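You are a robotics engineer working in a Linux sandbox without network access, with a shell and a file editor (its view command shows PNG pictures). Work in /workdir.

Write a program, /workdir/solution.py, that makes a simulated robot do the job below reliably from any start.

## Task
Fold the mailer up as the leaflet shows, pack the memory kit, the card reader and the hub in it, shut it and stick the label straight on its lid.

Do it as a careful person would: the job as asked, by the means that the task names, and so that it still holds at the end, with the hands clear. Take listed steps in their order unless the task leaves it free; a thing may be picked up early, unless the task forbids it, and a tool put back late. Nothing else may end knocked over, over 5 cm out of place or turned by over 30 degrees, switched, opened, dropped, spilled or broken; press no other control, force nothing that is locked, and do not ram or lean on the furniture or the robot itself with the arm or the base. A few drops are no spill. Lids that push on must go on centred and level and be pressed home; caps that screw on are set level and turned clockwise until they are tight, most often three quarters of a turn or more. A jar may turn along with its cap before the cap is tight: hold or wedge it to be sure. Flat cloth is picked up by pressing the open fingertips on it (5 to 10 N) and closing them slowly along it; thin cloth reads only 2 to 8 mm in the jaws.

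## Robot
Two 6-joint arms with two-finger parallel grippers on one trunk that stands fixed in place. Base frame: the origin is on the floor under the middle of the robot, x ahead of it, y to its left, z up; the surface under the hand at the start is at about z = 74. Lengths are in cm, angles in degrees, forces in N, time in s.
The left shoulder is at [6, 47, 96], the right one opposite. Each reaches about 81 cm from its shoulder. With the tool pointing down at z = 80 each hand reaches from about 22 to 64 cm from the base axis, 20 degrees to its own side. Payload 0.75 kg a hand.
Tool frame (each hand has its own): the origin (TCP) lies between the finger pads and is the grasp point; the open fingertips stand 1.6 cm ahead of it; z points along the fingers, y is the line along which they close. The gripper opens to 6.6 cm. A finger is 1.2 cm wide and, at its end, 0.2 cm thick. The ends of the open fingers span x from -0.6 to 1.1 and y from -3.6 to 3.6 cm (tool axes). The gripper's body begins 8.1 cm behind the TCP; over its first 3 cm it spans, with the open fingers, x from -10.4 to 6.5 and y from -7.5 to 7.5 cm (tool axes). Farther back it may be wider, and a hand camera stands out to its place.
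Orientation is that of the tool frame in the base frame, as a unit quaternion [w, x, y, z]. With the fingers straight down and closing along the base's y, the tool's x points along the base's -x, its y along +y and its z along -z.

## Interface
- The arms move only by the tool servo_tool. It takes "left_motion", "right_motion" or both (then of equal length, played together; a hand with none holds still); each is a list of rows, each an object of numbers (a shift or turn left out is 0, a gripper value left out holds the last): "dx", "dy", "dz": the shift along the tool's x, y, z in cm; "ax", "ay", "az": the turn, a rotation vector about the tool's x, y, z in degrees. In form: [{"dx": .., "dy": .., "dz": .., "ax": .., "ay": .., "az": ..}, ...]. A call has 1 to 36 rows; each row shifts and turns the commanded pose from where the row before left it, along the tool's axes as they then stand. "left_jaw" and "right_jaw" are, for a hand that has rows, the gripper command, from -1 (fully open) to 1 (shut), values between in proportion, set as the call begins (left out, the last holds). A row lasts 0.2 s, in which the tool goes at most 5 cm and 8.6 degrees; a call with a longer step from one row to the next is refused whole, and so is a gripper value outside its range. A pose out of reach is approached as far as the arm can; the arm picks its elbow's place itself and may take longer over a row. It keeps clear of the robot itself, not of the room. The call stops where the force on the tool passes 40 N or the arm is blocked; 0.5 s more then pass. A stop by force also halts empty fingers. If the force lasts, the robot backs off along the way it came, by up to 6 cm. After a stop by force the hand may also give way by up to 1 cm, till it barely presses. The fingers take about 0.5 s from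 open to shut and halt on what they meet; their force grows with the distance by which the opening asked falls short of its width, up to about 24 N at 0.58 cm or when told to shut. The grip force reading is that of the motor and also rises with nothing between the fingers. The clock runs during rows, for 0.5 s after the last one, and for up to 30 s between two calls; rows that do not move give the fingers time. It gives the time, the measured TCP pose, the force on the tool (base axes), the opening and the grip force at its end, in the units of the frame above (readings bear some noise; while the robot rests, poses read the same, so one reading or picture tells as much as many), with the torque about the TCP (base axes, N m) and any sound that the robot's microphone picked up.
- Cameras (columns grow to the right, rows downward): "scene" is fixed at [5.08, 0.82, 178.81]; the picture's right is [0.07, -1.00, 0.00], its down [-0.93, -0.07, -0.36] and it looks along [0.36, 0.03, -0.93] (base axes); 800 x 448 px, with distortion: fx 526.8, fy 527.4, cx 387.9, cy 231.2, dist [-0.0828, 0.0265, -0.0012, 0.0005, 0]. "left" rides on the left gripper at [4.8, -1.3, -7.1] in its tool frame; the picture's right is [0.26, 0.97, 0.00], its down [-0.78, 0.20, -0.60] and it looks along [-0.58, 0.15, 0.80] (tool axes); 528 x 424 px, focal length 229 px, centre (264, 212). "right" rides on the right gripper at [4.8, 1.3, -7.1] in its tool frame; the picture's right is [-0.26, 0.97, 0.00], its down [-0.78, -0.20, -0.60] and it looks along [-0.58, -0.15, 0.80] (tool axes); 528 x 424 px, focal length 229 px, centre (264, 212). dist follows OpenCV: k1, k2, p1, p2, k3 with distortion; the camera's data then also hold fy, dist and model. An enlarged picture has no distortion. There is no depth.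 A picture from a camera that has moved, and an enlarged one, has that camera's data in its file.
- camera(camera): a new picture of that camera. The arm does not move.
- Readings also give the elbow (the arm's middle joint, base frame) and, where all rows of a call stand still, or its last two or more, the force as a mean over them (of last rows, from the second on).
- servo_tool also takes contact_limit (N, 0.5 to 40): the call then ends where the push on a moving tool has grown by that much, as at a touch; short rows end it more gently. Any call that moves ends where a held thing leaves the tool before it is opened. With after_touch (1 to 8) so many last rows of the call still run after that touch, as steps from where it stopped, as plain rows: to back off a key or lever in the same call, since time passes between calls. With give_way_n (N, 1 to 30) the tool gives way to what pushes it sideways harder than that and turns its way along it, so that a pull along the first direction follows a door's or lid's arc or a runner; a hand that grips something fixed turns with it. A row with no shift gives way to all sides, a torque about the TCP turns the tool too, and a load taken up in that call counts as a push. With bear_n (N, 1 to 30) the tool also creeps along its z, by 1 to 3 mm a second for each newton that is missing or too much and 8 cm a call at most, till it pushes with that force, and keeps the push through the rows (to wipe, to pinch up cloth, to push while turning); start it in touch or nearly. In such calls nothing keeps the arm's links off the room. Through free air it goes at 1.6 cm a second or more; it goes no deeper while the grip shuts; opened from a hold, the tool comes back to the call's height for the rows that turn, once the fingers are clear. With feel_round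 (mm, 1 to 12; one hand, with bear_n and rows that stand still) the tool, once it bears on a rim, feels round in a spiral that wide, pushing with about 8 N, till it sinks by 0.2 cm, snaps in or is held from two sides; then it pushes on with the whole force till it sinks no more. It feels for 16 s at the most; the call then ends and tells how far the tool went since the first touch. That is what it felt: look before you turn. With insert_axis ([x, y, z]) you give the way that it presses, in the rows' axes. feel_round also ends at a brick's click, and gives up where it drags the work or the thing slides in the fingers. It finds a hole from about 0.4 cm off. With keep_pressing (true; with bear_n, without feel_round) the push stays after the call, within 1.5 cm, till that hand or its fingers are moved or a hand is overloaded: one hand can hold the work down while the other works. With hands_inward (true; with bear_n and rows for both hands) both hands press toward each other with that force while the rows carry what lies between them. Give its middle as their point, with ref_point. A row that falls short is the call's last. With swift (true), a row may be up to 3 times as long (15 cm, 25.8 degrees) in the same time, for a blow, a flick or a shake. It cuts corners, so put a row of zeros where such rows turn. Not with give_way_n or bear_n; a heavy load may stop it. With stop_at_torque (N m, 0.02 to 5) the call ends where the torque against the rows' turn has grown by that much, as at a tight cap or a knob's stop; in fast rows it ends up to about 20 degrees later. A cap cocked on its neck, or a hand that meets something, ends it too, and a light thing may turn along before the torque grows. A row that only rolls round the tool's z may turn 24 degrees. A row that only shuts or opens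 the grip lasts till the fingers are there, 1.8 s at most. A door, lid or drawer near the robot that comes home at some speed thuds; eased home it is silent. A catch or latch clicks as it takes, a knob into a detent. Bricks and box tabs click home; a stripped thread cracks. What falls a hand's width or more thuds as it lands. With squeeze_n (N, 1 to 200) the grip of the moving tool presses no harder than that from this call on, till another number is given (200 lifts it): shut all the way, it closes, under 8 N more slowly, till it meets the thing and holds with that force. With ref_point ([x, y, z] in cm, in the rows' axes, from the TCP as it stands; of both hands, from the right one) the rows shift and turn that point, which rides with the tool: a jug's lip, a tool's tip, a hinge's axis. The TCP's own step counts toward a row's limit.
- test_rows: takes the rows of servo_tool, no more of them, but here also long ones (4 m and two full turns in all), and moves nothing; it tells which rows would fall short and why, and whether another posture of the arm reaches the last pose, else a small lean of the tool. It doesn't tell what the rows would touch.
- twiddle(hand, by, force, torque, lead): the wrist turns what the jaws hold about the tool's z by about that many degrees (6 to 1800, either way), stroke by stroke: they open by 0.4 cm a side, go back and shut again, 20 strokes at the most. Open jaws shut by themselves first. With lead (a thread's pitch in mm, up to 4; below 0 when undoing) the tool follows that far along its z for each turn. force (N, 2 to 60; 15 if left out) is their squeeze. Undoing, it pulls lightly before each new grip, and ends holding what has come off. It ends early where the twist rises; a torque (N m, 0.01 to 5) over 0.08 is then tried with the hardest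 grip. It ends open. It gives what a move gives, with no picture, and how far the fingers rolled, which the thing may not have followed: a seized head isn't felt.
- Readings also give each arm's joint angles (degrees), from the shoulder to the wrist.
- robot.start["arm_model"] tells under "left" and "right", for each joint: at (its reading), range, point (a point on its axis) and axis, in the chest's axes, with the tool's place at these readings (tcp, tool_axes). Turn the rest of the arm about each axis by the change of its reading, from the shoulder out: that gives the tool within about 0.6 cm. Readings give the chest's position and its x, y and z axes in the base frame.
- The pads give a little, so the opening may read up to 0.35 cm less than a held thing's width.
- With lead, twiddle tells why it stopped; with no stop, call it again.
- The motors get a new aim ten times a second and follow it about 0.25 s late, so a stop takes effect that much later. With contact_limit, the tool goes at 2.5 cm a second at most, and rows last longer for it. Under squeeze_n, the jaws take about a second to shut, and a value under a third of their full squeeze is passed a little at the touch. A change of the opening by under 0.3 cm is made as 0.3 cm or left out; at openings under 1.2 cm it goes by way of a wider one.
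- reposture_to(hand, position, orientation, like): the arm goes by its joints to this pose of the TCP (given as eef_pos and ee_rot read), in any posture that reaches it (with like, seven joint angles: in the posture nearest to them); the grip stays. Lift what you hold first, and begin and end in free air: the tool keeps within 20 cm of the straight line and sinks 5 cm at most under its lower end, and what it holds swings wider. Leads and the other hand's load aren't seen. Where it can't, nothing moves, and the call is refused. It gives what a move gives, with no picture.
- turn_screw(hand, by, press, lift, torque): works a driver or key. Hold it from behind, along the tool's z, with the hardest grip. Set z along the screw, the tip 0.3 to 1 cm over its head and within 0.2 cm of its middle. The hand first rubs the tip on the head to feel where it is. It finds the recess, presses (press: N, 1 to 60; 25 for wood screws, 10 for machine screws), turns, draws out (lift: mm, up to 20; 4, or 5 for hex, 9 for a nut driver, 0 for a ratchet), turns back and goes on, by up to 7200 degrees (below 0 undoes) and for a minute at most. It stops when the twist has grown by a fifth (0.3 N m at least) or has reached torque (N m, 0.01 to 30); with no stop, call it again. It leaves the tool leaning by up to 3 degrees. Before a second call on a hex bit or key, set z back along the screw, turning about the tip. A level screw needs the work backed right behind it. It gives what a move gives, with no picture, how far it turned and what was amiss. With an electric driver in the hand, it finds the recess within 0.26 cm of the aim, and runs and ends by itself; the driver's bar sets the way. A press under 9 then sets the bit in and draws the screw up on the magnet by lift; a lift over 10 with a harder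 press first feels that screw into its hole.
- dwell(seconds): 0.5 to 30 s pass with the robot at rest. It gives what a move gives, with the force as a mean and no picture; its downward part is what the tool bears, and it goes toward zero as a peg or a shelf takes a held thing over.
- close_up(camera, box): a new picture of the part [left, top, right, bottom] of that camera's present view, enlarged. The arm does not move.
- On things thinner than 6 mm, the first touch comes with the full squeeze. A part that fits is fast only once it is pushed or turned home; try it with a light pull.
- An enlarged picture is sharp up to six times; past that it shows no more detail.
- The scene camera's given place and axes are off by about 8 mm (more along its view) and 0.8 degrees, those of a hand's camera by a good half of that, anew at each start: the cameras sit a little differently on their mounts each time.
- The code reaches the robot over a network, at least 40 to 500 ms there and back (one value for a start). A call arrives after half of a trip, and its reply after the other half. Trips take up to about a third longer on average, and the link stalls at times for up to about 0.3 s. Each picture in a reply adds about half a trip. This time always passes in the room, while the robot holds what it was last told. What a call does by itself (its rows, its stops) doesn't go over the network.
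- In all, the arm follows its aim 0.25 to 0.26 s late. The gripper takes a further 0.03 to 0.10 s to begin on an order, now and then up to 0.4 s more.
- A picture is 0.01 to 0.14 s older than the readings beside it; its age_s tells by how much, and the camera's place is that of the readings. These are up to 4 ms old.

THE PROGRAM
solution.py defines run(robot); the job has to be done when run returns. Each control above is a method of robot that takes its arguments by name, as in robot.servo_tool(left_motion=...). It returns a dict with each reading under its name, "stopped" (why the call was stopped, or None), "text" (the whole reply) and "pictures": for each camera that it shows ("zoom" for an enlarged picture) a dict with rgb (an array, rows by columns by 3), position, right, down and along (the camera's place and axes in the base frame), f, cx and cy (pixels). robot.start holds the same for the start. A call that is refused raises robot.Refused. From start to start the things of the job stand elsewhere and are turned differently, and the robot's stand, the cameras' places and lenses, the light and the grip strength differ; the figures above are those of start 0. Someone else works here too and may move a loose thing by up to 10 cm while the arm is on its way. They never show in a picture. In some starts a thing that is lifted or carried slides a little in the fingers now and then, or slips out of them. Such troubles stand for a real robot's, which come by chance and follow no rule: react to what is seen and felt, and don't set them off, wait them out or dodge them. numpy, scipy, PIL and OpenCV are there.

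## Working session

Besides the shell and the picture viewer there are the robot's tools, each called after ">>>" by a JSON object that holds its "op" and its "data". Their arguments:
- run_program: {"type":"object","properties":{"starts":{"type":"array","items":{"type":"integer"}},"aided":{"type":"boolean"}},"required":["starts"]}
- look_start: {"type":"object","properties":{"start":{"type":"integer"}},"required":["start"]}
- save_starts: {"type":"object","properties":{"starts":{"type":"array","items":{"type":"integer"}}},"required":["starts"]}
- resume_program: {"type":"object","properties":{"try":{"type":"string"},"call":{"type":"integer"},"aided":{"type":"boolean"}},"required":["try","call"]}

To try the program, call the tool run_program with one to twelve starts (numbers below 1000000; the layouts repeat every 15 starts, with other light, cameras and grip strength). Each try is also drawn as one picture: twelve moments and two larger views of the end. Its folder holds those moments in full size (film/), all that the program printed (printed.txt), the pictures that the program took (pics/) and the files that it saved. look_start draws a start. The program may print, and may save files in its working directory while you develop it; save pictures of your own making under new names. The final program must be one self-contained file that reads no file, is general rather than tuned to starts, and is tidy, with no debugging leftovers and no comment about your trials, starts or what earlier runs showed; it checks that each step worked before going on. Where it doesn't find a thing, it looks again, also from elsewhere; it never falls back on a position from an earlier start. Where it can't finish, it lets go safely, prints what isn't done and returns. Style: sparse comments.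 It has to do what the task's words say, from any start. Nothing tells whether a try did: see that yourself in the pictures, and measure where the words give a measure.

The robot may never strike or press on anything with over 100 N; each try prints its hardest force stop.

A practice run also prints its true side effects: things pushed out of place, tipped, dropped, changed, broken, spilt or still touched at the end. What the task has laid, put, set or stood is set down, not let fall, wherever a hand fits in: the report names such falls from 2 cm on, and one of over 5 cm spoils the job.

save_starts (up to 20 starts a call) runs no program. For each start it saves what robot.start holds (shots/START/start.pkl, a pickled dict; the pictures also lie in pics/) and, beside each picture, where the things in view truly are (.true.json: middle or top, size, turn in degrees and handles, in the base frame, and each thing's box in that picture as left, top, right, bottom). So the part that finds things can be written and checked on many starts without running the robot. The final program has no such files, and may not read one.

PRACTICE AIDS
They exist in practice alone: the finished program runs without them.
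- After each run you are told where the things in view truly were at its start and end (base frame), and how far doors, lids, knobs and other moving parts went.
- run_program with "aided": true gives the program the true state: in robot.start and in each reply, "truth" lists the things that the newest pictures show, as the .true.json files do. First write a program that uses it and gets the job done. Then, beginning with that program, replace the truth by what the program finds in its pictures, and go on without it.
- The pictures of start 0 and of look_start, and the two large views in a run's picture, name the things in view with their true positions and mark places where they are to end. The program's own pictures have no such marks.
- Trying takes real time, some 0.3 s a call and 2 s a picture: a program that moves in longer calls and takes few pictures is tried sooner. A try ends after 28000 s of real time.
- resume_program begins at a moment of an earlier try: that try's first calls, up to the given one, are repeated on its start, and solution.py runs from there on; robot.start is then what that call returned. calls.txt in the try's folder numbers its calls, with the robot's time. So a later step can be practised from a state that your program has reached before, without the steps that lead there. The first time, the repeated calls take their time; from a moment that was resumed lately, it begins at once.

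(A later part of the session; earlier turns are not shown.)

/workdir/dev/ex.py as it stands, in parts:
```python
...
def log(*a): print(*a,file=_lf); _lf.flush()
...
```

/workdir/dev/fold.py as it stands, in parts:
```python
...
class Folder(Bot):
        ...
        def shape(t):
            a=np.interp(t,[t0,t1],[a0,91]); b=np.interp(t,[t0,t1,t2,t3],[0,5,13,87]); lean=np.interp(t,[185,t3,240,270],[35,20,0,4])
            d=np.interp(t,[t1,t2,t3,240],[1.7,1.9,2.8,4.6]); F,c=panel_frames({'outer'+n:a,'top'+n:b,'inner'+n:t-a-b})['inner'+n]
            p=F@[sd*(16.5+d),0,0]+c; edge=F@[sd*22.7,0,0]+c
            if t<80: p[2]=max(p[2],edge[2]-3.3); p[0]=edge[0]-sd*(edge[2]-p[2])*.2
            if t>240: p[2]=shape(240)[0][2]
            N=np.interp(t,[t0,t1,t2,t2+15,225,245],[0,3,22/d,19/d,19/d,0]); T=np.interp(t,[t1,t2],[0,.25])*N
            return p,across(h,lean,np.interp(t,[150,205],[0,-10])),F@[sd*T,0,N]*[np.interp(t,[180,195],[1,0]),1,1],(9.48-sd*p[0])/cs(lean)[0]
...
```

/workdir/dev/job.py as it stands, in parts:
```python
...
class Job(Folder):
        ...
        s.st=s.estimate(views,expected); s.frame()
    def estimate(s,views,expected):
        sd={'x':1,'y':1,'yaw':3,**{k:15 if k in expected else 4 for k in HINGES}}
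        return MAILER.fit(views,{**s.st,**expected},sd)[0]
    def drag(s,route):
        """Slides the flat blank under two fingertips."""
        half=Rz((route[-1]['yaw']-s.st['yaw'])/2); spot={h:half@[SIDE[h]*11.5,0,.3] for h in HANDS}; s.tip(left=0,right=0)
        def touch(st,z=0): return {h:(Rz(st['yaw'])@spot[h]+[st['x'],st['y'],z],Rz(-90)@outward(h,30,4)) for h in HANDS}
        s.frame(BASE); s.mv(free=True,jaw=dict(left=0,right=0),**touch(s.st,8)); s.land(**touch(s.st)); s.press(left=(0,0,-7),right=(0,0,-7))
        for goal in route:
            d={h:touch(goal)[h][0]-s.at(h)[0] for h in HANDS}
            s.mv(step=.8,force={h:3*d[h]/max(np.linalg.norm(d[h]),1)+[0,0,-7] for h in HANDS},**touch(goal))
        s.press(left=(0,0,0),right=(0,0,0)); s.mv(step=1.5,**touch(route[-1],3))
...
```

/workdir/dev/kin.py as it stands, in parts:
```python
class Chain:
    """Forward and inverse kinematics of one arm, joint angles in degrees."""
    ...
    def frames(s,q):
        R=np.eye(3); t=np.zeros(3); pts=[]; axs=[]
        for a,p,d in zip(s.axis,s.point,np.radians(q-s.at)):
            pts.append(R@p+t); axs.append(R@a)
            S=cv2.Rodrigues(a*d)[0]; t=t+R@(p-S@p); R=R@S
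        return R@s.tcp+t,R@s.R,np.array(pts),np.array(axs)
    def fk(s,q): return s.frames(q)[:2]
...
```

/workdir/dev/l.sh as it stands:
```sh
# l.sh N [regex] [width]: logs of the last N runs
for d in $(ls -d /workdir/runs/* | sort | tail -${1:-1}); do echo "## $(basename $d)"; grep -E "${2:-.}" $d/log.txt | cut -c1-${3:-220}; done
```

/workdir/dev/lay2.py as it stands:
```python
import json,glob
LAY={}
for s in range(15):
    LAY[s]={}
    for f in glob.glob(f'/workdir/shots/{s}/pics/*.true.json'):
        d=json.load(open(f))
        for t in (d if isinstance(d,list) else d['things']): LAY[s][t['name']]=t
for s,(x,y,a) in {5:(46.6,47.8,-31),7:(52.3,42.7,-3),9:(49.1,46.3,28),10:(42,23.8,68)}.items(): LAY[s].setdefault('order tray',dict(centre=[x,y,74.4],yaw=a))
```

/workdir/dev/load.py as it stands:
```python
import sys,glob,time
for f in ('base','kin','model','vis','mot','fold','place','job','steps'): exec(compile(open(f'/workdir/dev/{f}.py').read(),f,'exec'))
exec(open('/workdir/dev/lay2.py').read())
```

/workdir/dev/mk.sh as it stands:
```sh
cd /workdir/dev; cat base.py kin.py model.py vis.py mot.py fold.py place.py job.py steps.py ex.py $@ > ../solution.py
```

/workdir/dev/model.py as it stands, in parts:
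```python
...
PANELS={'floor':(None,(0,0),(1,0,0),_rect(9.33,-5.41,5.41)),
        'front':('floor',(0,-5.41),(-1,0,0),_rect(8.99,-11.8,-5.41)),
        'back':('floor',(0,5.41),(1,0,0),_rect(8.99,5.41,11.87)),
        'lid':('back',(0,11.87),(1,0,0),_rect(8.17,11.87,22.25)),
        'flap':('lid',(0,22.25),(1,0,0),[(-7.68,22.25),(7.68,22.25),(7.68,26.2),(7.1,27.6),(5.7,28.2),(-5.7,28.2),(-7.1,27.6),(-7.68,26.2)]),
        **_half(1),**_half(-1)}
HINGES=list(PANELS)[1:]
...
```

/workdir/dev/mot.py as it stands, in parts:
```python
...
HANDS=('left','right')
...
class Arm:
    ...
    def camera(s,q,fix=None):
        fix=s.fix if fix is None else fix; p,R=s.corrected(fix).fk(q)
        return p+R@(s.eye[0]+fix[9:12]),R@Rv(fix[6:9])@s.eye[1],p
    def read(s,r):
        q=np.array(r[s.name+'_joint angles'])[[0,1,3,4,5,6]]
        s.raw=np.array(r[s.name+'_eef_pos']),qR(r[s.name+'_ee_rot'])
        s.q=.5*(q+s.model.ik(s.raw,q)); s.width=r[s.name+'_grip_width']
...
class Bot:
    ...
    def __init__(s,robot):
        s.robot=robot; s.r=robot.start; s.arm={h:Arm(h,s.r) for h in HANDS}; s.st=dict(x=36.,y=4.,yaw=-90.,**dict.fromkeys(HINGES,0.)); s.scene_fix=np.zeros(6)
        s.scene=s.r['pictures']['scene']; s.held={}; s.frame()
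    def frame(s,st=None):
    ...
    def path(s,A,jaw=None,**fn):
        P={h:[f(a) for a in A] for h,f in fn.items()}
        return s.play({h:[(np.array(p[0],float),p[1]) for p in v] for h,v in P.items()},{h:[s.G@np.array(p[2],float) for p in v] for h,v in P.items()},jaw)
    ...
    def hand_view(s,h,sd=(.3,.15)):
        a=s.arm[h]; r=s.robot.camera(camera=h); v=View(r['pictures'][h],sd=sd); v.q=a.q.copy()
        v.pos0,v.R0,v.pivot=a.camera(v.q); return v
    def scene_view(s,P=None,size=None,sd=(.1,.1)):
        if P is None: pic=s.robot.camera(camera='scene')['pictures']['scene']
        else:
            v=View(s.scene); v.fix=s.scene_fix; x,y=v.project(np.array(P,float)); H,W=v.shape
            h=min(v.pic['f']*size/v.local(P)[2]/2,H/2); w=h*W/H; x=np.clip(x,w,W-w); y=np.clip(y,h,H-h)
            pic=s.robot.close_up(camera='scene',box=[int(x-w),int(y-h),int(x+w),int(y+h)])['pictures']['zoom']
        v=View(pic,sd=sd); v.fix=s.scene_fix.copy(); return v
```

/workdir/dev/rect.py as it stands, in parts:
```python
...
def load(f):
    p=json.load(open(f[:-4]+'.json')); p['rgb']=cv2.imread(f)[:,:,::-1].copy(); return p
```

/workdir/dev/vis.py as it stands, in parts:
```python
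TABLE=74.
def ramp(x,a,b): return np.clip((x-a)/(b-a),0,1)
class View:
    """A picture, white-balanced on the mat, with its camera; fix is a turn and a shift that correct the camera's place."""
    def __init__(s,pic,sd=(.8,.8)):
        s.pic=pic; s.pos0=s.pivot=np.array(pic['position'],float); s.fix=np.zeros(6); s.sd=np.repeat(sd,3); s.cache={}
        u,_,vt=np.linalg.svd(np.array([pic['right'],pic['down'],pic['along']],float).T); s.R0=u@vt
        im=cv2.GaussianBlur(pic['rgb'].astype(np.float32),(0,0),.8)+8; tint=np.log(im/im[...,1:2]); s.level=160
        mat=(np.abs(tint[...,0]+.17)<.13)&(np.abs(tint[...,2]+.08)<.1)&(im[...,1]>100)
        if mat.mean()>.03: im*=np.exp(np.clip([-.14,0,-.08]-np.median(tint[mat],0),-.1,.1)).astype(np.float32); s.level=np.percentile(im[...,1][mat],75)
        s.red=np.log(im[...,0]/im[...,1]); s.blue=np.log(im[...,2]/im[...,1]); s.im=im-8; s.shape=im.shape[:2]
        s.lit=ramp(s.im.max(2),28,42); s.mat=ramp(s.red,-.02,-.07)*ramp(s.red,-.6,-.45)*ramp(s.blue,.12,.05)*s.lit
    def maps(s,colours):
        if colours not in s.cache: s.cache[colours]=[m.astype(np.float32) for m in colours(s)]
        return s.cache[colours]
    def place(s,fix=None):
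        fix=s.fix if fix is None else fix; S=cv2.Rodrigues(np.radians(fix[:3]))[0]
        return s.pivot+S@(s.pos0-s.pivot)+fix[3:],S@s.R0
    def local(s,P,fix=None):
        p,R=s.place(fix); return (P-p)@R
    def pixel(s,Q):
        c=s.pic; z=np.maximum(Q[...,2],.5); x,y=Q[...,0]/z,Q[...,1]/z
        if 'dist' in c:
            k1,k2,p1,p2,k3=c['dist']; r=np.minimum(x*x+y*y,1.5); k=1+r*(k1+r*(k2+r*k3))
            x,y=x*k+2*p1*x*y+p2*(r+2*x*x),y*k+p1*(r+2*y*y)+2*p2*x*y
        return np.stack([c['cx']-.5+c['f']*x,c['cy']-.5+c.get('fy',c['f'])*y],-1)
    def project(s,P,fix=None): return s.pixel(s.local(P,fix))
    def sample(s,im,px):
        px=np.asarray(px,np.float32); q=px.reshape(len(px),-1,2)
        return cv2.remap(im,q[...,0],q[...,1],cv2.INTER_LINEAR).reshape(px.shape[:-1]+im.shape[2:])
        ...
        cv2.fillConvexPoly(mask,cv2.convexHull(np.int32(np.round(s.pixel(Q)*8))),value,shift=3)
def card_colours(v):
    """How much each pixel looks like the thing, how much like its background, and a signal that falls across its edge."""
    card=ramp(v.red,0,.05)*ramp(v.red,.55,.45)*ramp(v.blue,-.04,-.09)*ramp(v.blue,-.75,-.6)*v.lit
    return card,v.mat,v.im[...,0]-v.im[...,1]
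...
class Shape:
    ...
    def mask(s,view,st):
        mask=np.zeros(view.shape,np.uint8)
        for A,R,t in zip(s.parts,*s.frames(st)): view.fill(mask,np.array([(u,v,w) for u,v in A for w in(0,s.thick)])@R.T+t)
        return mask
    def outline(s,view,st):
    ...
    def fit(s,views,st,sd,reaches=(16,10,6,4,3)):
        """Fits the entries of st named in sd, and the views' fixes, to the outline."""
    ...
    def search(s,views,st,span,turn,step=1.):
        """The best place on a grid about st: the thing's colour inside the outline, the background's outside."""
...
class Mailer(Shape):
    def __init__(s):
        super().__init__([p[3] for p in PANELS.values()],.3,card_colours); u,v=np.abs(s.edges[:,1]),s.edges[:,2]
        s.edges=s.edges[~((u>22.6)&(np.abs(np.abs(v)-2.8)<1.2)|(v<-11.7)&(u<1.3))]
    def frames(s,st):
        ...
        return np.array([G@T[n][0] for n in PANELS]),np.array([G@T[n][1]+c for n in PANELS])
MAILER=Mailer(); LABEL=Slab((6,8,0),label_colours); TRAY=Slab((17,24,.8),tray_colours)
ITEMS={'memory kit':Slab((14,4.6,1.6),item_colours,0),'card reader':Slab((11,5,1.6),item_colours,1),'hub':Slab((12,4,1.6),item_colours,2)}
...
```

View /workdir/runs/067_start7/film.png

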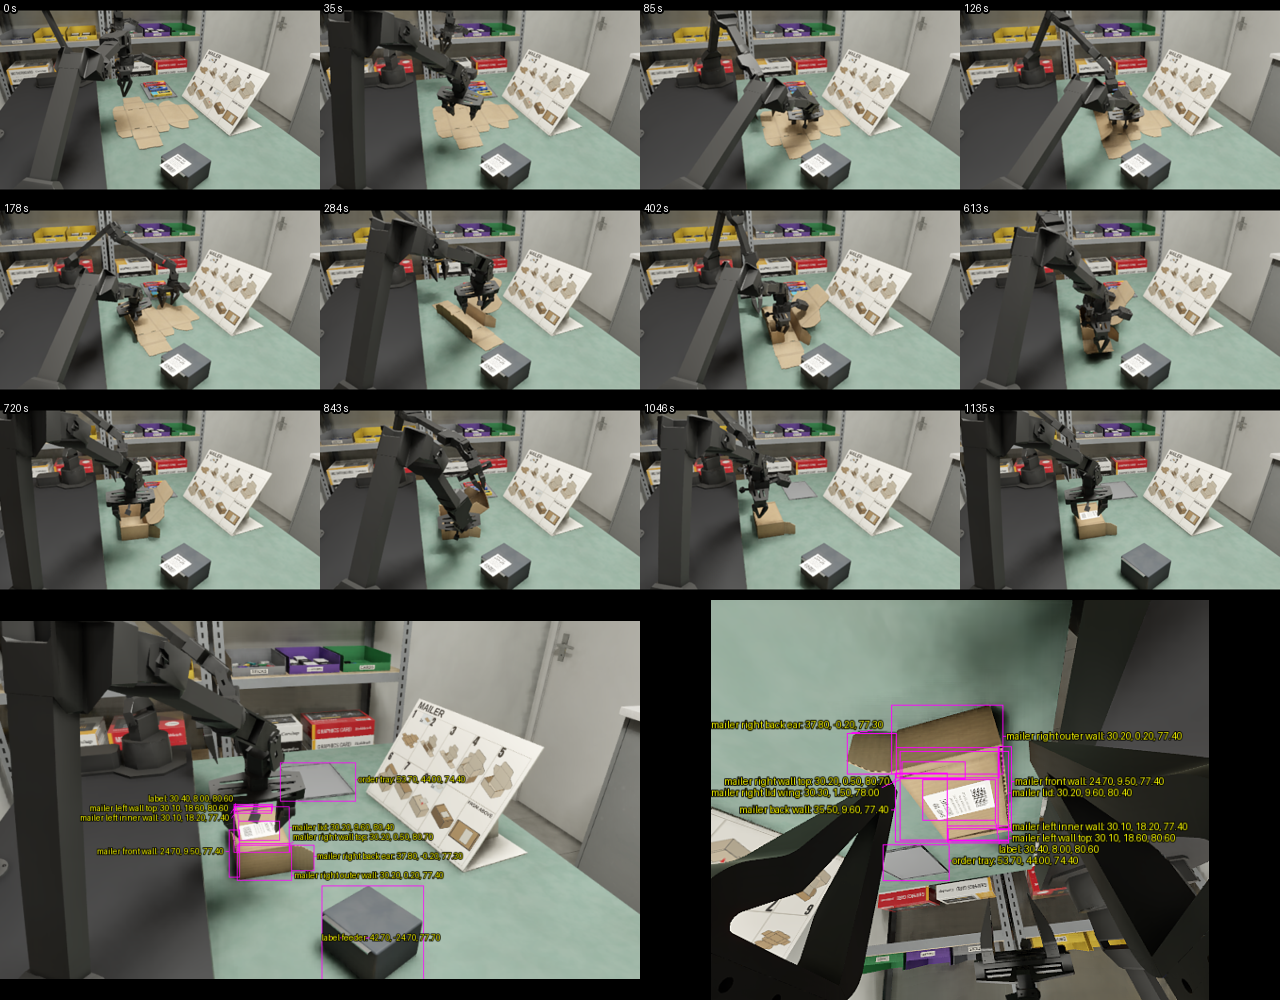

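```bash
cd /workdir/dev
cat > data.py <<'E'
exec(open('/workdir/dev/load.py').read())
def records(path):
    f=open(path,'rb')
    while True:
        try: yield pickle.load(f)
        except EOFError: return
class Run:
    def __init__(s,name):
        s.dir=glob.glob('/workdir/runs/%s*'%name)[0]; s.name=s.dir.split('/')[-1]; R=list(records(s.dir+'/data.pkl')); s.raw={r[1]:r for r in R if r[0]=='view'}
        s.obs=[SimpleNamespace(why=r[1],views=r[2],st=r[3],exp=r[4],true=r[5],seen=r[6]) for r in R if r[0]=='obs']; s.slabs=[r for r in R if r[0]=='slab']; s.all=R
    def view(s,n):
        _,_,why,pic,pos0,R0,pivot,fix,sd,q=s.raw[n]; v=View({**pic,'rgb':cv2.imdecode(pic['rgb'],1)}); v.pos0,v.R0,v.pivot,v.fix,v.sd,v.q,v.n=pos0,R0,pivot,fix.copy(),sd,q,n; return v
    def views(s,o): return [s.view(n) for n in o.views]
def draw(v,st,sc=1,shape=None,im=None):
    im=cv2.resize(v.pic['rgb'],None,fx=sc,fy=sc) if im is None else im; i,p,px,n,_=(shape or MAILER).outline(v,st)
    for q in px: cv2.circle(im,tuple(np.int32(((q+.5)*sc-.5)*8)),6,(255,0,255),-1,cv2.LINE_AA,3)
    return im
def wire(v,st,im=None):
    im=v.pic['rgb'].copy() if im is None else im
    for A,R,t in zip(MAILER.parts,*MAILER.frames(st)): cv2.polylines(im,[np.int32(v.project(np.c_[A,np.full(len(A),.15)]@R.T+t)*8)],True,(255,0,255),1,cv2.LINE_AA,3)
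    return im
def show(ims,cols,sc=1,h=424):
    ims=[cv2.resize(i,None,fx=h/i.shape[0],fy=h/i.shape[0],interpolation=cv2.INTER_AREA) for i in ims]; w=min(i.shape[1] for i in ims)
    ims=[i[:,(i.shape[1]-w)//2:][:,:w] for i in ims]; ims+=[ims[0]*0]*(-len(ims)%cols)
    cv2.imwrite('/tmp/a.png',cv2.resize(np.vstack([np.hstack(ims[i:i+cols]) for i in range(0,len(ims),cols)]),None,fx=sc,fy=sc,interpolation=cv2.INTER_AREA)[...,::-1])
E
python - <<'E'
exec(open('/workdir/dev/data.py').read())
r=Run('067_start8'); print([(i,o.why) for i,o in enumerate(r.obs)])
ims=[]
o=r.obs[13]; ims+=[v.pic['rgb'] for v in r.views(o)]
o=r.obs[14]; print(o.views); ims+=[v.pic['rgb'] for v in r.views(o)]
r=Run('067_start3'); v=r.view(min(r.raw)); ims.append(v.pic['rgb'])
st=MAILER.search([v],dict(x=37,y=3,yaw=-90),22,60); print(st); st,fit=MAILER.fit([v],st,dict(x=5,y=5,yaw=10),(10,6,4,3)); print(st,fit['hits'],fit['share'])
show(ims,3,.85)
E
```

```text
[(0, 'work'), (1, 'position'), (2, 'front_wall'), (3, 'position'), (4, 'position'), (5, 'front_wall'), (6, 'back_wall'), (7, 'back_wall'), (8, 'position'), (9, 'fold_ear'), (10, 'fold_ear'), (11, 'fold_ear'), (12, 'fold_ear'), (13, 'position'), (14, 'side_wall'), (15, 'side_wall'), (16, 'roll_side'), (17, 'position'), (18, 'roll_side'), (19, 'roll_side'), (20, 'position'), (21, 'roll_side'), (22, 'position'), (23, 'side_wall'), (24, 'roll_side')]
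[292, 293]
{'x': np.float64(36.0), 'y': np.float64(10.0), 'yaw': np.float64(-87.0)}
{'x': 36.0, 'y': 10.0, 'yaw': -87.0} 0 0.0
```

View /tmp/a.png

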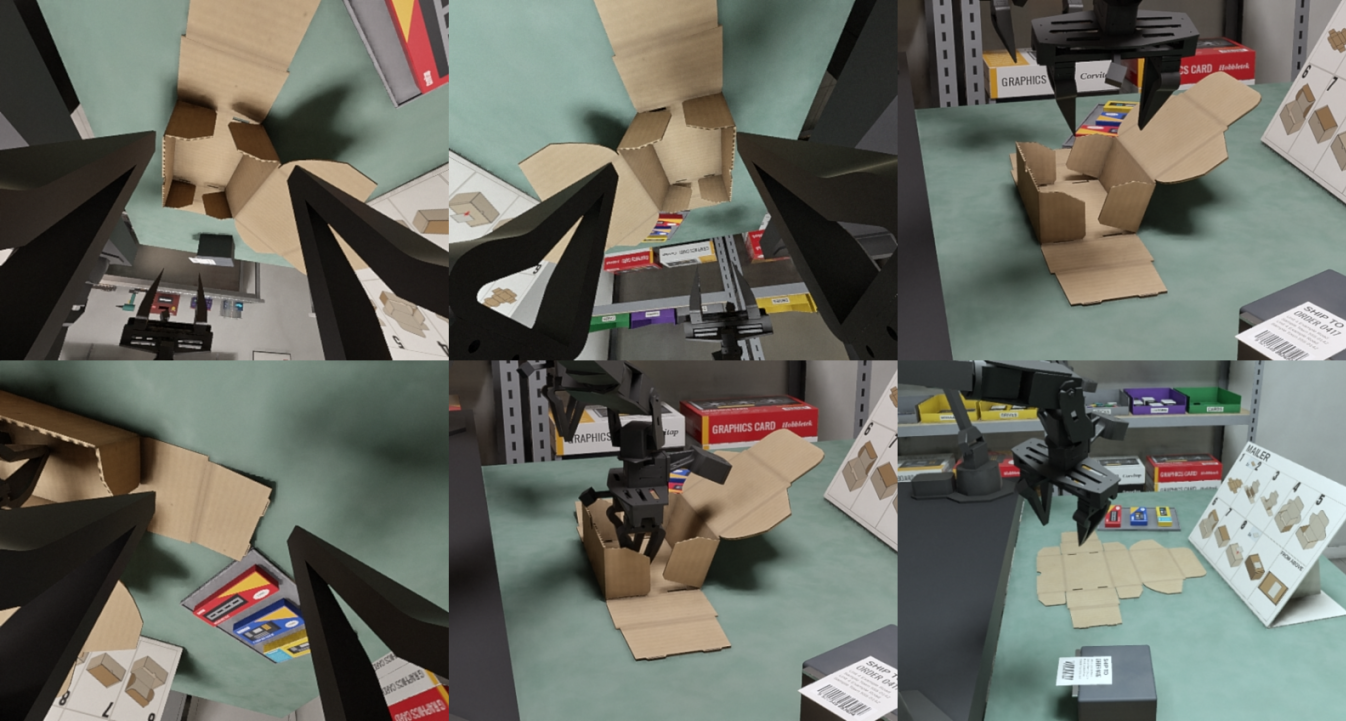

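```bash
cd /workdir/dev; python - <<'E'
exec(open('/workdir/dev/data.py').read())
import json
def stats(v,st):
    m=cv2.erode(MAILER.mask(v,st),np.ones((5,5),np.uint8))>0; ring=(cv2.dilate(MAILER.mask(v,st),np.ones((25,25),np.uint8))>0)&~(cv2.dilate(MAILER.mask(v,st),np.ones((9,9),np.uint8))>0)
    im=v.pic['rgb'].astype(float)+8; r,b=np.log(im[...,0]/im[...,1]),np.log(im[...,2]/im[...,1]); m&=im[...,1]>70; ring&=im[...,1]>70
    return 'card raw %.2f %.2f bal %.2f %.2f | mat raw %.2f %.2f bal %.2f %.2f'%tuple(np.median(a[k]) for k in(m,ring) for a in(r,b,v.red,v.blue))
for k in range(15):
    S=pickle.load(open(f'/workdir/shots/{k}/start.pkl','rb')); t=LAY[k]['mailer']; st=dict(x=t['centre'][0],y=t['centre'][1],yaw=t['yaw'])
    print(k,' || '.join(stats(View(S['pictures'][c]),st) for c in('scene','right')))
E
```

```text
0 card raw 0.14 -0.20 bal 0.12 -0.21 | mat raw -0.12 -0.07 bal -0.13 -0.08 || card raw 0.12 -0.18 bal 0.12 -0.21 | mat raw -0.14 -0.05 bal -0.14 -0.08
1 card raw 0.07 -0.14 bal 0.09 -0.19 | mat raw -0.02 -0.05 bal -0.00 -0.09 || card raw 0.10 -0.19 bal 0.12 -0.20 | mat raw -0.16 -0.07 bal -0.14 -0.08
2 card raw 0.11 -0.20 bal 0.10 -0.19 | mat raw -0.13 -0.09 bal -0.13 -0.08 || card raw 0.09 -0.17 bal 0.10 -0.19 | mat raw -0.15 -0.06 bal -0.14 -0.09
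3 card raw 0.03 -0.15 bal -0.04 -0.21 | mat raw -0.22 -0.04 bal -0.28 -0.10 || card raw 0.10 -0.21 bal 0.11 -0.21 | mat raw -0.14 -0.09 bal -0.14 -0.09
4 card raw 0.10 -0.21 bal 0.10 -0.19 | mat raw -0.14 -0.10 bal -0.14 -0.08 || card raw 0.13 -0.23 bal 0.11 -0.21 | mat raw -0.13 -0.10 bal -0.14 -0.08
5 card raw 0.13 -0.20 bal 0.10 -0.19 | mat raw -0.09 -0.08 bal -0.13 -0.08 || card raw 0.16 -0.24 bal 0.12 -0.21 | mat raw -0.10 -0.11 bal -0.14 -0.08
6 card raw 0.13 -0.18 bal 0.07 -0.17 | mat raw -0.06 -0.08 bal -0.13 -0.07 || card raw 0.08 -0.17 bal 0.09 -0.20 | mat raw -0.14 -0.06 bal -0.14 -0.08
7 card raw 0.10 -0.20 bal 0.10 -0.19 | mat raw -0.14 -0.09 bal -0.14 -0.08 || card raw 0.11 -0.20 bal 0.11 -0.20 | mat raw -0.13 -0.08 bal -0.14 -0.08
8 card raw 0.11 -0.16 bal 0.09 -0.19 | mat raw -0.11 -0.05 bal -0.13 -0.08 || card raw 0.09 -0.17 bal 0.10 -0.19 | mat raw -0.15 -0.06 bal -0.14 -0.08
9 card raw 0.14 -0.21 bal 0.10 -0.19 | mat raw -0.10 -0.09 bal -0.14 -0.08 || card raw 0.13 -0.21 bal 0.12 -0.21 | mat raw -0.13 -0.09 bal -0.14 -0.09
10 card raw 0.09 -0.16 bal 0.07 -0.18 | mat raw -0.11 -0.06 bal -0.13 -0.08 || card raw 0.07 -0.17 bal 0.08 -0.19 | mat raw -0.15 -0.06 bal -0.14 -0.08
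11 card raw 0.08 -0.17 bal 0.11 -0.19 | mat raw -0.17 -0.06 bal -0.14 -0.08 || card raw 0.13 -0.21 bal 0.12 -0.21 | mat raw -0.14 -0.09 bal -0.14 -0.08
12 card raw 0.09 -0.19 bal 0.09 -0.19 | mat raw -0.14 -0.09 bal -0.13 -0.08 || card raw 0.13 -0.21 bal 0.11 -0.20 | mat raw -0.12 -0.09 bal -0.14 -0.08
13 card raw 0.13 -0.22 bal 0.06 -0.18 | mat raw -0.07 -0.13 bal -0.14 -0.09 || card raw 0.15 -0.24 bal 0.07 -0.19 | mat raw -0.07 -0.14 bal -0.14 -0.09
14 card raw 0.07 -0.18 bal 0.09 -0.18 | mat raw -0.15 -0.07 bal -0.14 -0.08 || card raw 0.15 -0.24 bal 0.10 -0.19 | mat raw -0.07 -0.14 bal -0.13 -0.09
```

```bash
cd /workdir/dev; python - <<'E'
s=open('vis.py').read()
a=s.index('class View:'); b=s.index('    def maps(')
s=s[:a]+'''class View:
    """A white-balanced picture with its camera; fix is a turn and a shift that correct the camera's place."""
    def __init__(s,pic,gain=1,sd=(.8,.8)):
        s.pic=pic; s.pos0=s.pivot=np.array(pic['position'],float); s.fix=np.zeros(6); s.sd=np.repeat(sd,3); s.cache={}
        u,_,vt=np.linalg.svd(np.array([pic['right'],pic['down'],pic['along']],float).T); s.R0=u@vt
        im=(cv2.GaussianBlur(pic['rgb'].astype(np.float32),(0,0),.8)+8)*np.float32(gain)
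        s.red=np.log(im[...,0]/im[...,1]); s.blue=np.log(im[...,2]/im[...,1]); s.im=im-8; s.shape=im.shape[:2]
        s.lit=ramp(s.im.max(2),28,42); s.mat=ramp(s.red,-.02,-.07)*ramp(s.red,-.6,-.45)*ramp(s.blue,.12,.05)*s.lit
        greens=s.im[...,1][(s.red<-.09)&(s.im[...,1]>90)]; s.level=np.percentile(greens,75) if len(greens)>3000 else 160
'''+s[b:]
s=s.replace('''def card_colours(v):''','''def white_balance(pic):
    """The gains that give the mat its usual green in this camera."""
    v=View(pic); Q=v.local(np.array([(x,y,TABLE) for x in range(22,60) for y in range(-45,56)])); px=v.pixel(Q[Q[:,2]>5])
    green,red,blue=(v.sample(im,px) for im in(v.im[...,1],v.red,v.blue)); lit=green>80
    mat=lit&(np.abs(red-np.percentile(red[lit],20))<.04)
    return np.exp([-.145-np.median(red[mat]),0,-.08-np.median(blue[mat])])
def card_colours(v):''')
s=s.replace('''MAILER=Mailer();''','''class Sketch:
    """A coarse copy of a view, to score how well a folded mailer explains its colours and shades."""
    def __init__(s,view,k=4):
        def small(im): return cv2.resize(im.astype(np.float32),None,fx=1/k,fy=1/k,interpolation=cv2.INTER_AREA)
        card,mat,_=view.maps(card_colours); green=np.maximum(view.im[...,1],20); s.view=view; s.k=k
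        s.card=small(card); s.ground=small(np.maximum(mat,(1-card)*ramp(green/view.level,.6,.8))); s.shade=small(card*np.log(green))/(s.card+1e-3)
        y,x=(np.indices(s.card.shape,np.float32)+.5)*k; s.x=(x-view.pic['cx'])/view.pic['f']; s.y=(y-view.pic['cy'])/view.pic['f']
        s.layers={}; s.eye=view.place()
    def layer(s,i,R,t):
        key=i,R.tobytes(),t.tobytes()
        if key not in s.layers:
            R,t=s.eye[1].T@R,(t-s.eye[0])@s.eye[1]; Q=MAILER.corners[i]@R.T+t; px=(s.view.pixel(Q)+.5)/s.k-.5
            mask=np.zeros(s.card.shape,np.uint8); cv2.fillConvexPoly(mask,cv2.convexHull(np.int32(px*16)),1,shift=4)
            at=np.flatnonzero(mask); n=R[:,2]/(R[:,2]@t+.15+1e-6)
            s.layers[key]=at,np.clip(n[0]*s.x.flat[at]+n[1]*s.y.flat[at]+n[2],1/Q[:,2].max(),1/max(Q[:,2].min(),1))
        return s.layers[key]
    def misfit(s,frames):
        """The pixels on the wrong side of the outline, and the spread of shades within each panel."""
        near=np.zeros(s.card.size,np.float32); part=np.zeros(s.card.size,np.intp)
        for i,(R,t) in enumerate(zip(*frames)):
            at,z=s.layer(i,R,t); front=z>near[at]; at=at[front]; near[at]=z[front]; part[at]=i+1
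        at=np.flatnonzero(part); part=part[at]; card,shade=s.card.flat[at],s.shade.flat[at]
        mean=np.bincount(part,card*shade)/(np.bincount(part,card)+1e-3)
        return s.card.sum()-card.sum()+s.ground.flat[at].sum()+card@np.minimum(np.abs(shade-mean[part])*1.5,.8)
MAILER=Mailer();''')
s=s.replace("s.edges=s.edges[~((u>22.6)","s.corners=[np.array([(u,v,w) for u,v in A for w in(0,.3)]) for A in s.parts]\n        s.edges=s.edges[~((u>22.6)")
open('vis.py','w').write(s)
s=open('mot.py').read()
s=s.replace("s.scene=s.r['pictures']['scene'];","s.scene=s.r['pictures']['scene']; s.gain={k:white_balance(pic) for k,pic in s.r['pictures'].items()};")
s=s.replace("v=View(r['pictures'][h],sd=sd)","v=View(r['pictures'][h],s.gain[h],sd)").replace("v=View(pic,sd=sd)","v=View(pic,s.gain['scene'],sd)")
open('mot.py','w').write(s)
s=open('data.py').read()
s=s.replace("s.all=R","s.all=R\n        S=pickle.load(open('/workdir/shots/%d/start.pkl'%(int(s.name.split('start')[1])%15),'rb'))['pictures']\n        s.gain={}\n        for c in('scene','left','right'):\n            d=json.load(open(s.dir+'/pics/000_%s.json'%c)) if os.path.exists(s.dir+'/pics/000_%s.json'%c) else None\n            s.gain[c]=white_balance({**d,'rgb':cv2.imread(s.dir+'/pics/000_%s.png'%c)[...,::-1]} if d else S[c])")
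s=s.replace("v=View({**pic,'rgb':cv2.imdecode(pic['rgb'],1)});","cam='scene' if q is None else s.cam(n); v=View({**pic,'rgb':cv2.imdecode(pic['rgb'],1)},s.gain[cam]); v.cam=cam;")
s=s.replace("    def views(s,o)","    def cam(s,n):\n        r=s.raw[n]\n        if 'cam' in r[3]: return r[3]['cam']\n        return 'left' if os.path.exists(s.dir+'/pics/%03d_left.png'%n) else 'right'\n    def views(s,o)")
s=s.replace("def records","import os,json\ndef records",1)
open('data.py','w').write(s)
E
cat /workdir/runs/067_start8/pics/000_left.json | head -c 600; ls /workdir/runs/067_start8/pics | grep -E '^29[23]'
python - <<'E'
exec(open('/workdir/dev/data.py').read())
for k in range(15):
    S=pickle.load(open(f'/workdir/shots/{k}/start.pkl','rb')); t=LAY[k]['mailer']; st=dict(x=t['centre'][0],y=t['centre'][1],yaw=t['yaw']); o=''
    for c in('scene','left','right'):
        v=View(S['pictures'][c],white_balance(S['pictures'][c])); m=cv2.erode(MAILER.mask(v,st),np.ones((5,5),np.uint8))>0; m&=v.im[...,1]>70
        o+=' %.2f %.2f L%d|'%(np.median(v.red[m]),np.median(v.blue[m]),v.level) if m.sum()>300 else ' - |'
    print(k,o)
r=Run('067_start8'); o=r.obs[13]; V=r.views(o); S=[Sketch(v) for v in V]; t=time.time()
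for e in range(-40,171,15): f=MAILER.frames({**o.true,'earFL':e}); print(e,[int(k.misfit(f)) for k in S],end=' ')
print(time.time()-t,o.true['earFL'])
E
```

```text
{"position": [27.75, 12.56, 107.74], "right": [-0.2529, 0.9673, 0.02], "down": [0.785, 0.1931, 0.5887], "along": [0.5655, 0.1646, -0.8081], "f": 228.6, "cx": 264.0, "cy": 212.0, "age_s": 0.088}0  0.12 -0.21 L169| 0.10 -0.19 L160| 0.11 -0.21 L154|
1  0.09 -0.18 L178| 0.11 -0.19 L167| 0.11 -0.20 L174|
2  0.09 -0.19 L158| 0.10 -0.19 L181| 0.10 -0.19 L174|
3  0.10 -0.19 L189| 0.10 -0.19 L160| 0.10 -0.21 L193|
4  0.10 -0.19 L162| 0.10 -0.19 L163| 0.11 -0.21 L164|
5  0.09 -0.19 L156| 0.11 -0.19 L155| 0.12 -0.21 L156|
6  0.05 -0.18 L189| 0.07 -0.18 L186| 0.08 -0.20 L192|
7  0.09 -0.19 L181| 0.10 -0.19 L163| 0.10 -0.21 L173|
8  0.09 -0.18 L170| 0.11 -0.18 L136| 0.10 -0.19 L179|
9  0.10 -0.19 L186| 0.11 -0.19 L157| 0.11 -0.21 L175|
10  0.07 -0.18 L211| 0.10 -0.21 L165| 0.08 -0.19 L210|
11  0.11 -0.19 L173| 0.11 -0.19 L163| 0.11 -0.21 L146|
12  0.09 -0.18 L184| 0.10 -0.19 L156| 0.10 -0.20 L170|
13  0.06 -0.18 L193| 0.07 -0.18 L164| 0.07 -0.19 L186|
14  0.08 -0.18 L171| 0.09 -0.18 L175| 0.09 -0.19 L177|
-40 [3523, 2309, 2576] -25 [3495, 2300, 2550] -10 [3455, 2292, 2517] 5 [3398, 2291, 2506] 20 [3358, 2291, 2495] 35 [3320, 2291, 2486] 50 [3267, 2292, 2483] 65 [3224, 2291, 2483] 80 [3212, 2290, 2477] 95 [3229, 2287, 2470] 110 [3271, 2284, 2469] 125 [3311, 2285, 2473] 140 [3337, 2286, 2478] 155 [3356, 2287, 2486] 170 [3368, 2289, 2492] 0.02249622344970703 89.4
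```

```bash
cd /workdir/dev; python - <<'E'
s=open('data.py').read()
s=s.replace("        return 'left' if os.path.exists(s.dir+'/pics/%03d_left.png'%n) else 'right'","        return min(HANDS,key=lambda h:np.linalg.norm(CH[h].fk(r[9])[0]-r[4]))")
s=s.replace("def records","ST=pickle.load(open('/workdir/shots/3/start.pkl','rb')); CH={h:Chain(ST['arm_model'][h],np.array(ST['chest position'])) for h in HANDS}\ndef records",1)
open('data.py','w').write(s)
s=open('vis.py').read()
s=s.replace("card=ramp(v.red,0,.05)*","card=ramp(v.red,-.02,.03)*").replace("s.mat=ramp(s.red,-.02,-.07)","s.mat=ramp(s.red,-.03,-.08)")
open('vis.py','w').write(s)
s=open('job.py').read()
a=s.index("    def estimate("); b=s.index("    def drag(")
s=s[:a]+"    def estimate(s,views,expected): return match_folds(views,s.st,expected)\n"+s[b:]
open('job.py','w').write(s)
E
cat > match.py <<'E'
RANGES=dict(front=(0,96),back=(0,96),lid=(-60,96),flap=(0,104),outer=(0,92),top=(-10,96),inner=(0,110),ear=(-72,112),wing=(0,120))
def usual_folds():
    """Groups of hinges and the angles at which they are apt to rest together."""
    out=[dict(back=b,lid=l) for b,l in((0,0),(0,20),(4,45),(30,45),(60,0),(70,-36),(86,-38),(90,50),(90,90))]
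    out+=[dict(front=f,earFL=e,earFR=e) for f,e in((0,0),(45,0),(70,0),(86,-8),(92,-35))]
    return out+[{'outer'+n:a,'top'+n:b,'inner'+n:c} for n in'LR' for a,b,c in((0,0,0),(0,0,14),(0,0,35),(33,0,18),(50,5,30),(52,30,45),(52,55,60),(70,70,80),(90,85,95))]
def match_folds(views,before,expected):
    """The mailer's place and the angles of its hinges; those that the pictures leave open stay as expected."""
    hoped={**before,**expected}; start=[v.fix.copy() for v in views]
    def refine(st,slack,reaches):
        for v,fix in zip(views,start): v.fix=fix.copy()
        return MAILER.fit(views,st,dict(x=1,y=1,yaw=3,**{k:slack/(4 if k[:3]=='top' else 1) for k in HINGES}),reaches)
    def cost(st):
        frames=MAILER.frames(st)
        return sum(k.misfit(frames) for k in sketches)+sum(min(abs(st[k]-hoped[k])*1.5,abs(st[k]-before[k])*1.5+10,40) for k in HINGES)
    sketches=[Sketch(v) for v in views]
    st=min([hoped]+[refine(MAILER.search(views,g,span,turn),2,(16,10,6,4))[0] for g,span,turn in((hoped,2,12),(hoped,12,39))],key=cost)
    for _ in range(2):
        st=refine(st,3,(10,6,4))[0]; sketches=[Sketch(v) for v in views]
        for change in usual_folds(): st=min(st,{**st,**change},key=cost)
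        for k in HINGES:
            low,high=RANGES[k.rstrip('FBLR')]; children=[n for n in HINGES if PANELS[n][0]==k and n[:3] in('lid','top','inn','fla')]
            st=min([st]+[{**st,k:a} for a in np.linspace(low,high,17)],key=cost)
            st=min([{**st,k:st[k]+d,**{n:st[n]-d*follow for n in children}} for d in(0,-6,-3,3,6) for follow in(0,1) if low-1<st[k]+d<high+1 or not d],key=cost)
    return refine(st,4,(6,4,3))[0]
E
sed -i "s/'vis','mot'/'vis','match','mot'/" load.py; sed -i 's/vis.py mot.py/vis.py match.py mot.py/' mk.sh
cat > tvis.py <<'E'
exec(open('/workdir/dev/data.py').read())
TOL=dict(front=2.5,back=3,lid=4,flap=8,outer=4,top=99,inner=6,ear=10,wing=8)
for name in sys.argv[1:]:
    r=Run(name); st=None; t=time.time(); print('##',r.name)
    for i,o in enumerate(r.obs):
        if not o.true: continue
        before=dict(o.st) if st is None else {**st,**{k:o.st[k] for k in('x','y','yaw')}}
        st=match_folds(r.views(o),before,o.exp); T=o.true
        if i==0: d0={k:st[k]-T[k] for k in('x','y','yaw')}
        bad=['%s %.0f/%.0f'%(k,st[k],T[k]) for k in HINGES if k in o.seen and abs(st[k]-T[k])>TOL[k.rstrip('FBLR')] and not(k[:3]=='inn' and T['outer'+k[-1]]>80)]
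        bad+=['%s %.1f'%(k,st[k]-T[k]-d0[k]) for k,tol in(('x',.25),('y',.25),('yaw',1.2)) if abs(st[k]-T[k]-d0[k])>tol]
        bad+=['(%s %.0f)'%(k,st[k]) for k in HINGES if k not in o.seen and abs(st[k]-{**before,**o.exp}[k])>15]
        if bad: print(i,o.why,*bad)
    print('%.1fs each'%((time.time()-t)/len(r.obs)))
E
(python tvis.py 067_start7 > /tmp/p1.txt 2>&1 &  python tvis.py 067_start5 067_start8 > /tmp/p2.txt 2>&1; wait); cat /tmp/p1.txt /tmp/p2.txt
```

```text
## 067_start7
6 back_wall (earBR -39)
10 fold_ear (earBR -39)
11 position (front 85)
19 side_wall front 85/89
20 side_wall front 85/89
21 roll_side (earBR -68)
28 pack earFL 77/90
29 pack earFL 76/90
30 pack earFL 77/90
31 shut earFL 74/90
3.1s each
## 067_start5
6 back_wall (earBR -42)
7 fold_ear earFR 88/5
11 fold_ear earFL 45/-8
12 fold_ear earFL 44/-8 (earBR -42)
13 position (front 85)
16 side_wall innerL 8/14
20 side_wall front 82/85
21 roll_side innerL 61/54 (earBR -53)
2.7s each
## 067_start8
4 position innerL 8/-0
5 front_wall wingR 118/0
6 back_wall earFL 111/-34
7 back_wall innerL 10/-0 (earBL -38)
8 position innerL 10/-0
13 position innerL 8/-0 (front 90)
14 side_wall front 87/90
15 side_wall innerL 22/16 x 0.3 y 0.3
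19 roll_side innerL 36/7
20 position innerL 35/7
21 roll_side innerL 36/7
22 position innerL 35/7
23 side_wall front 86/90 innerL 35/7
24 roll_side innerL 33/7
2.8s each
```

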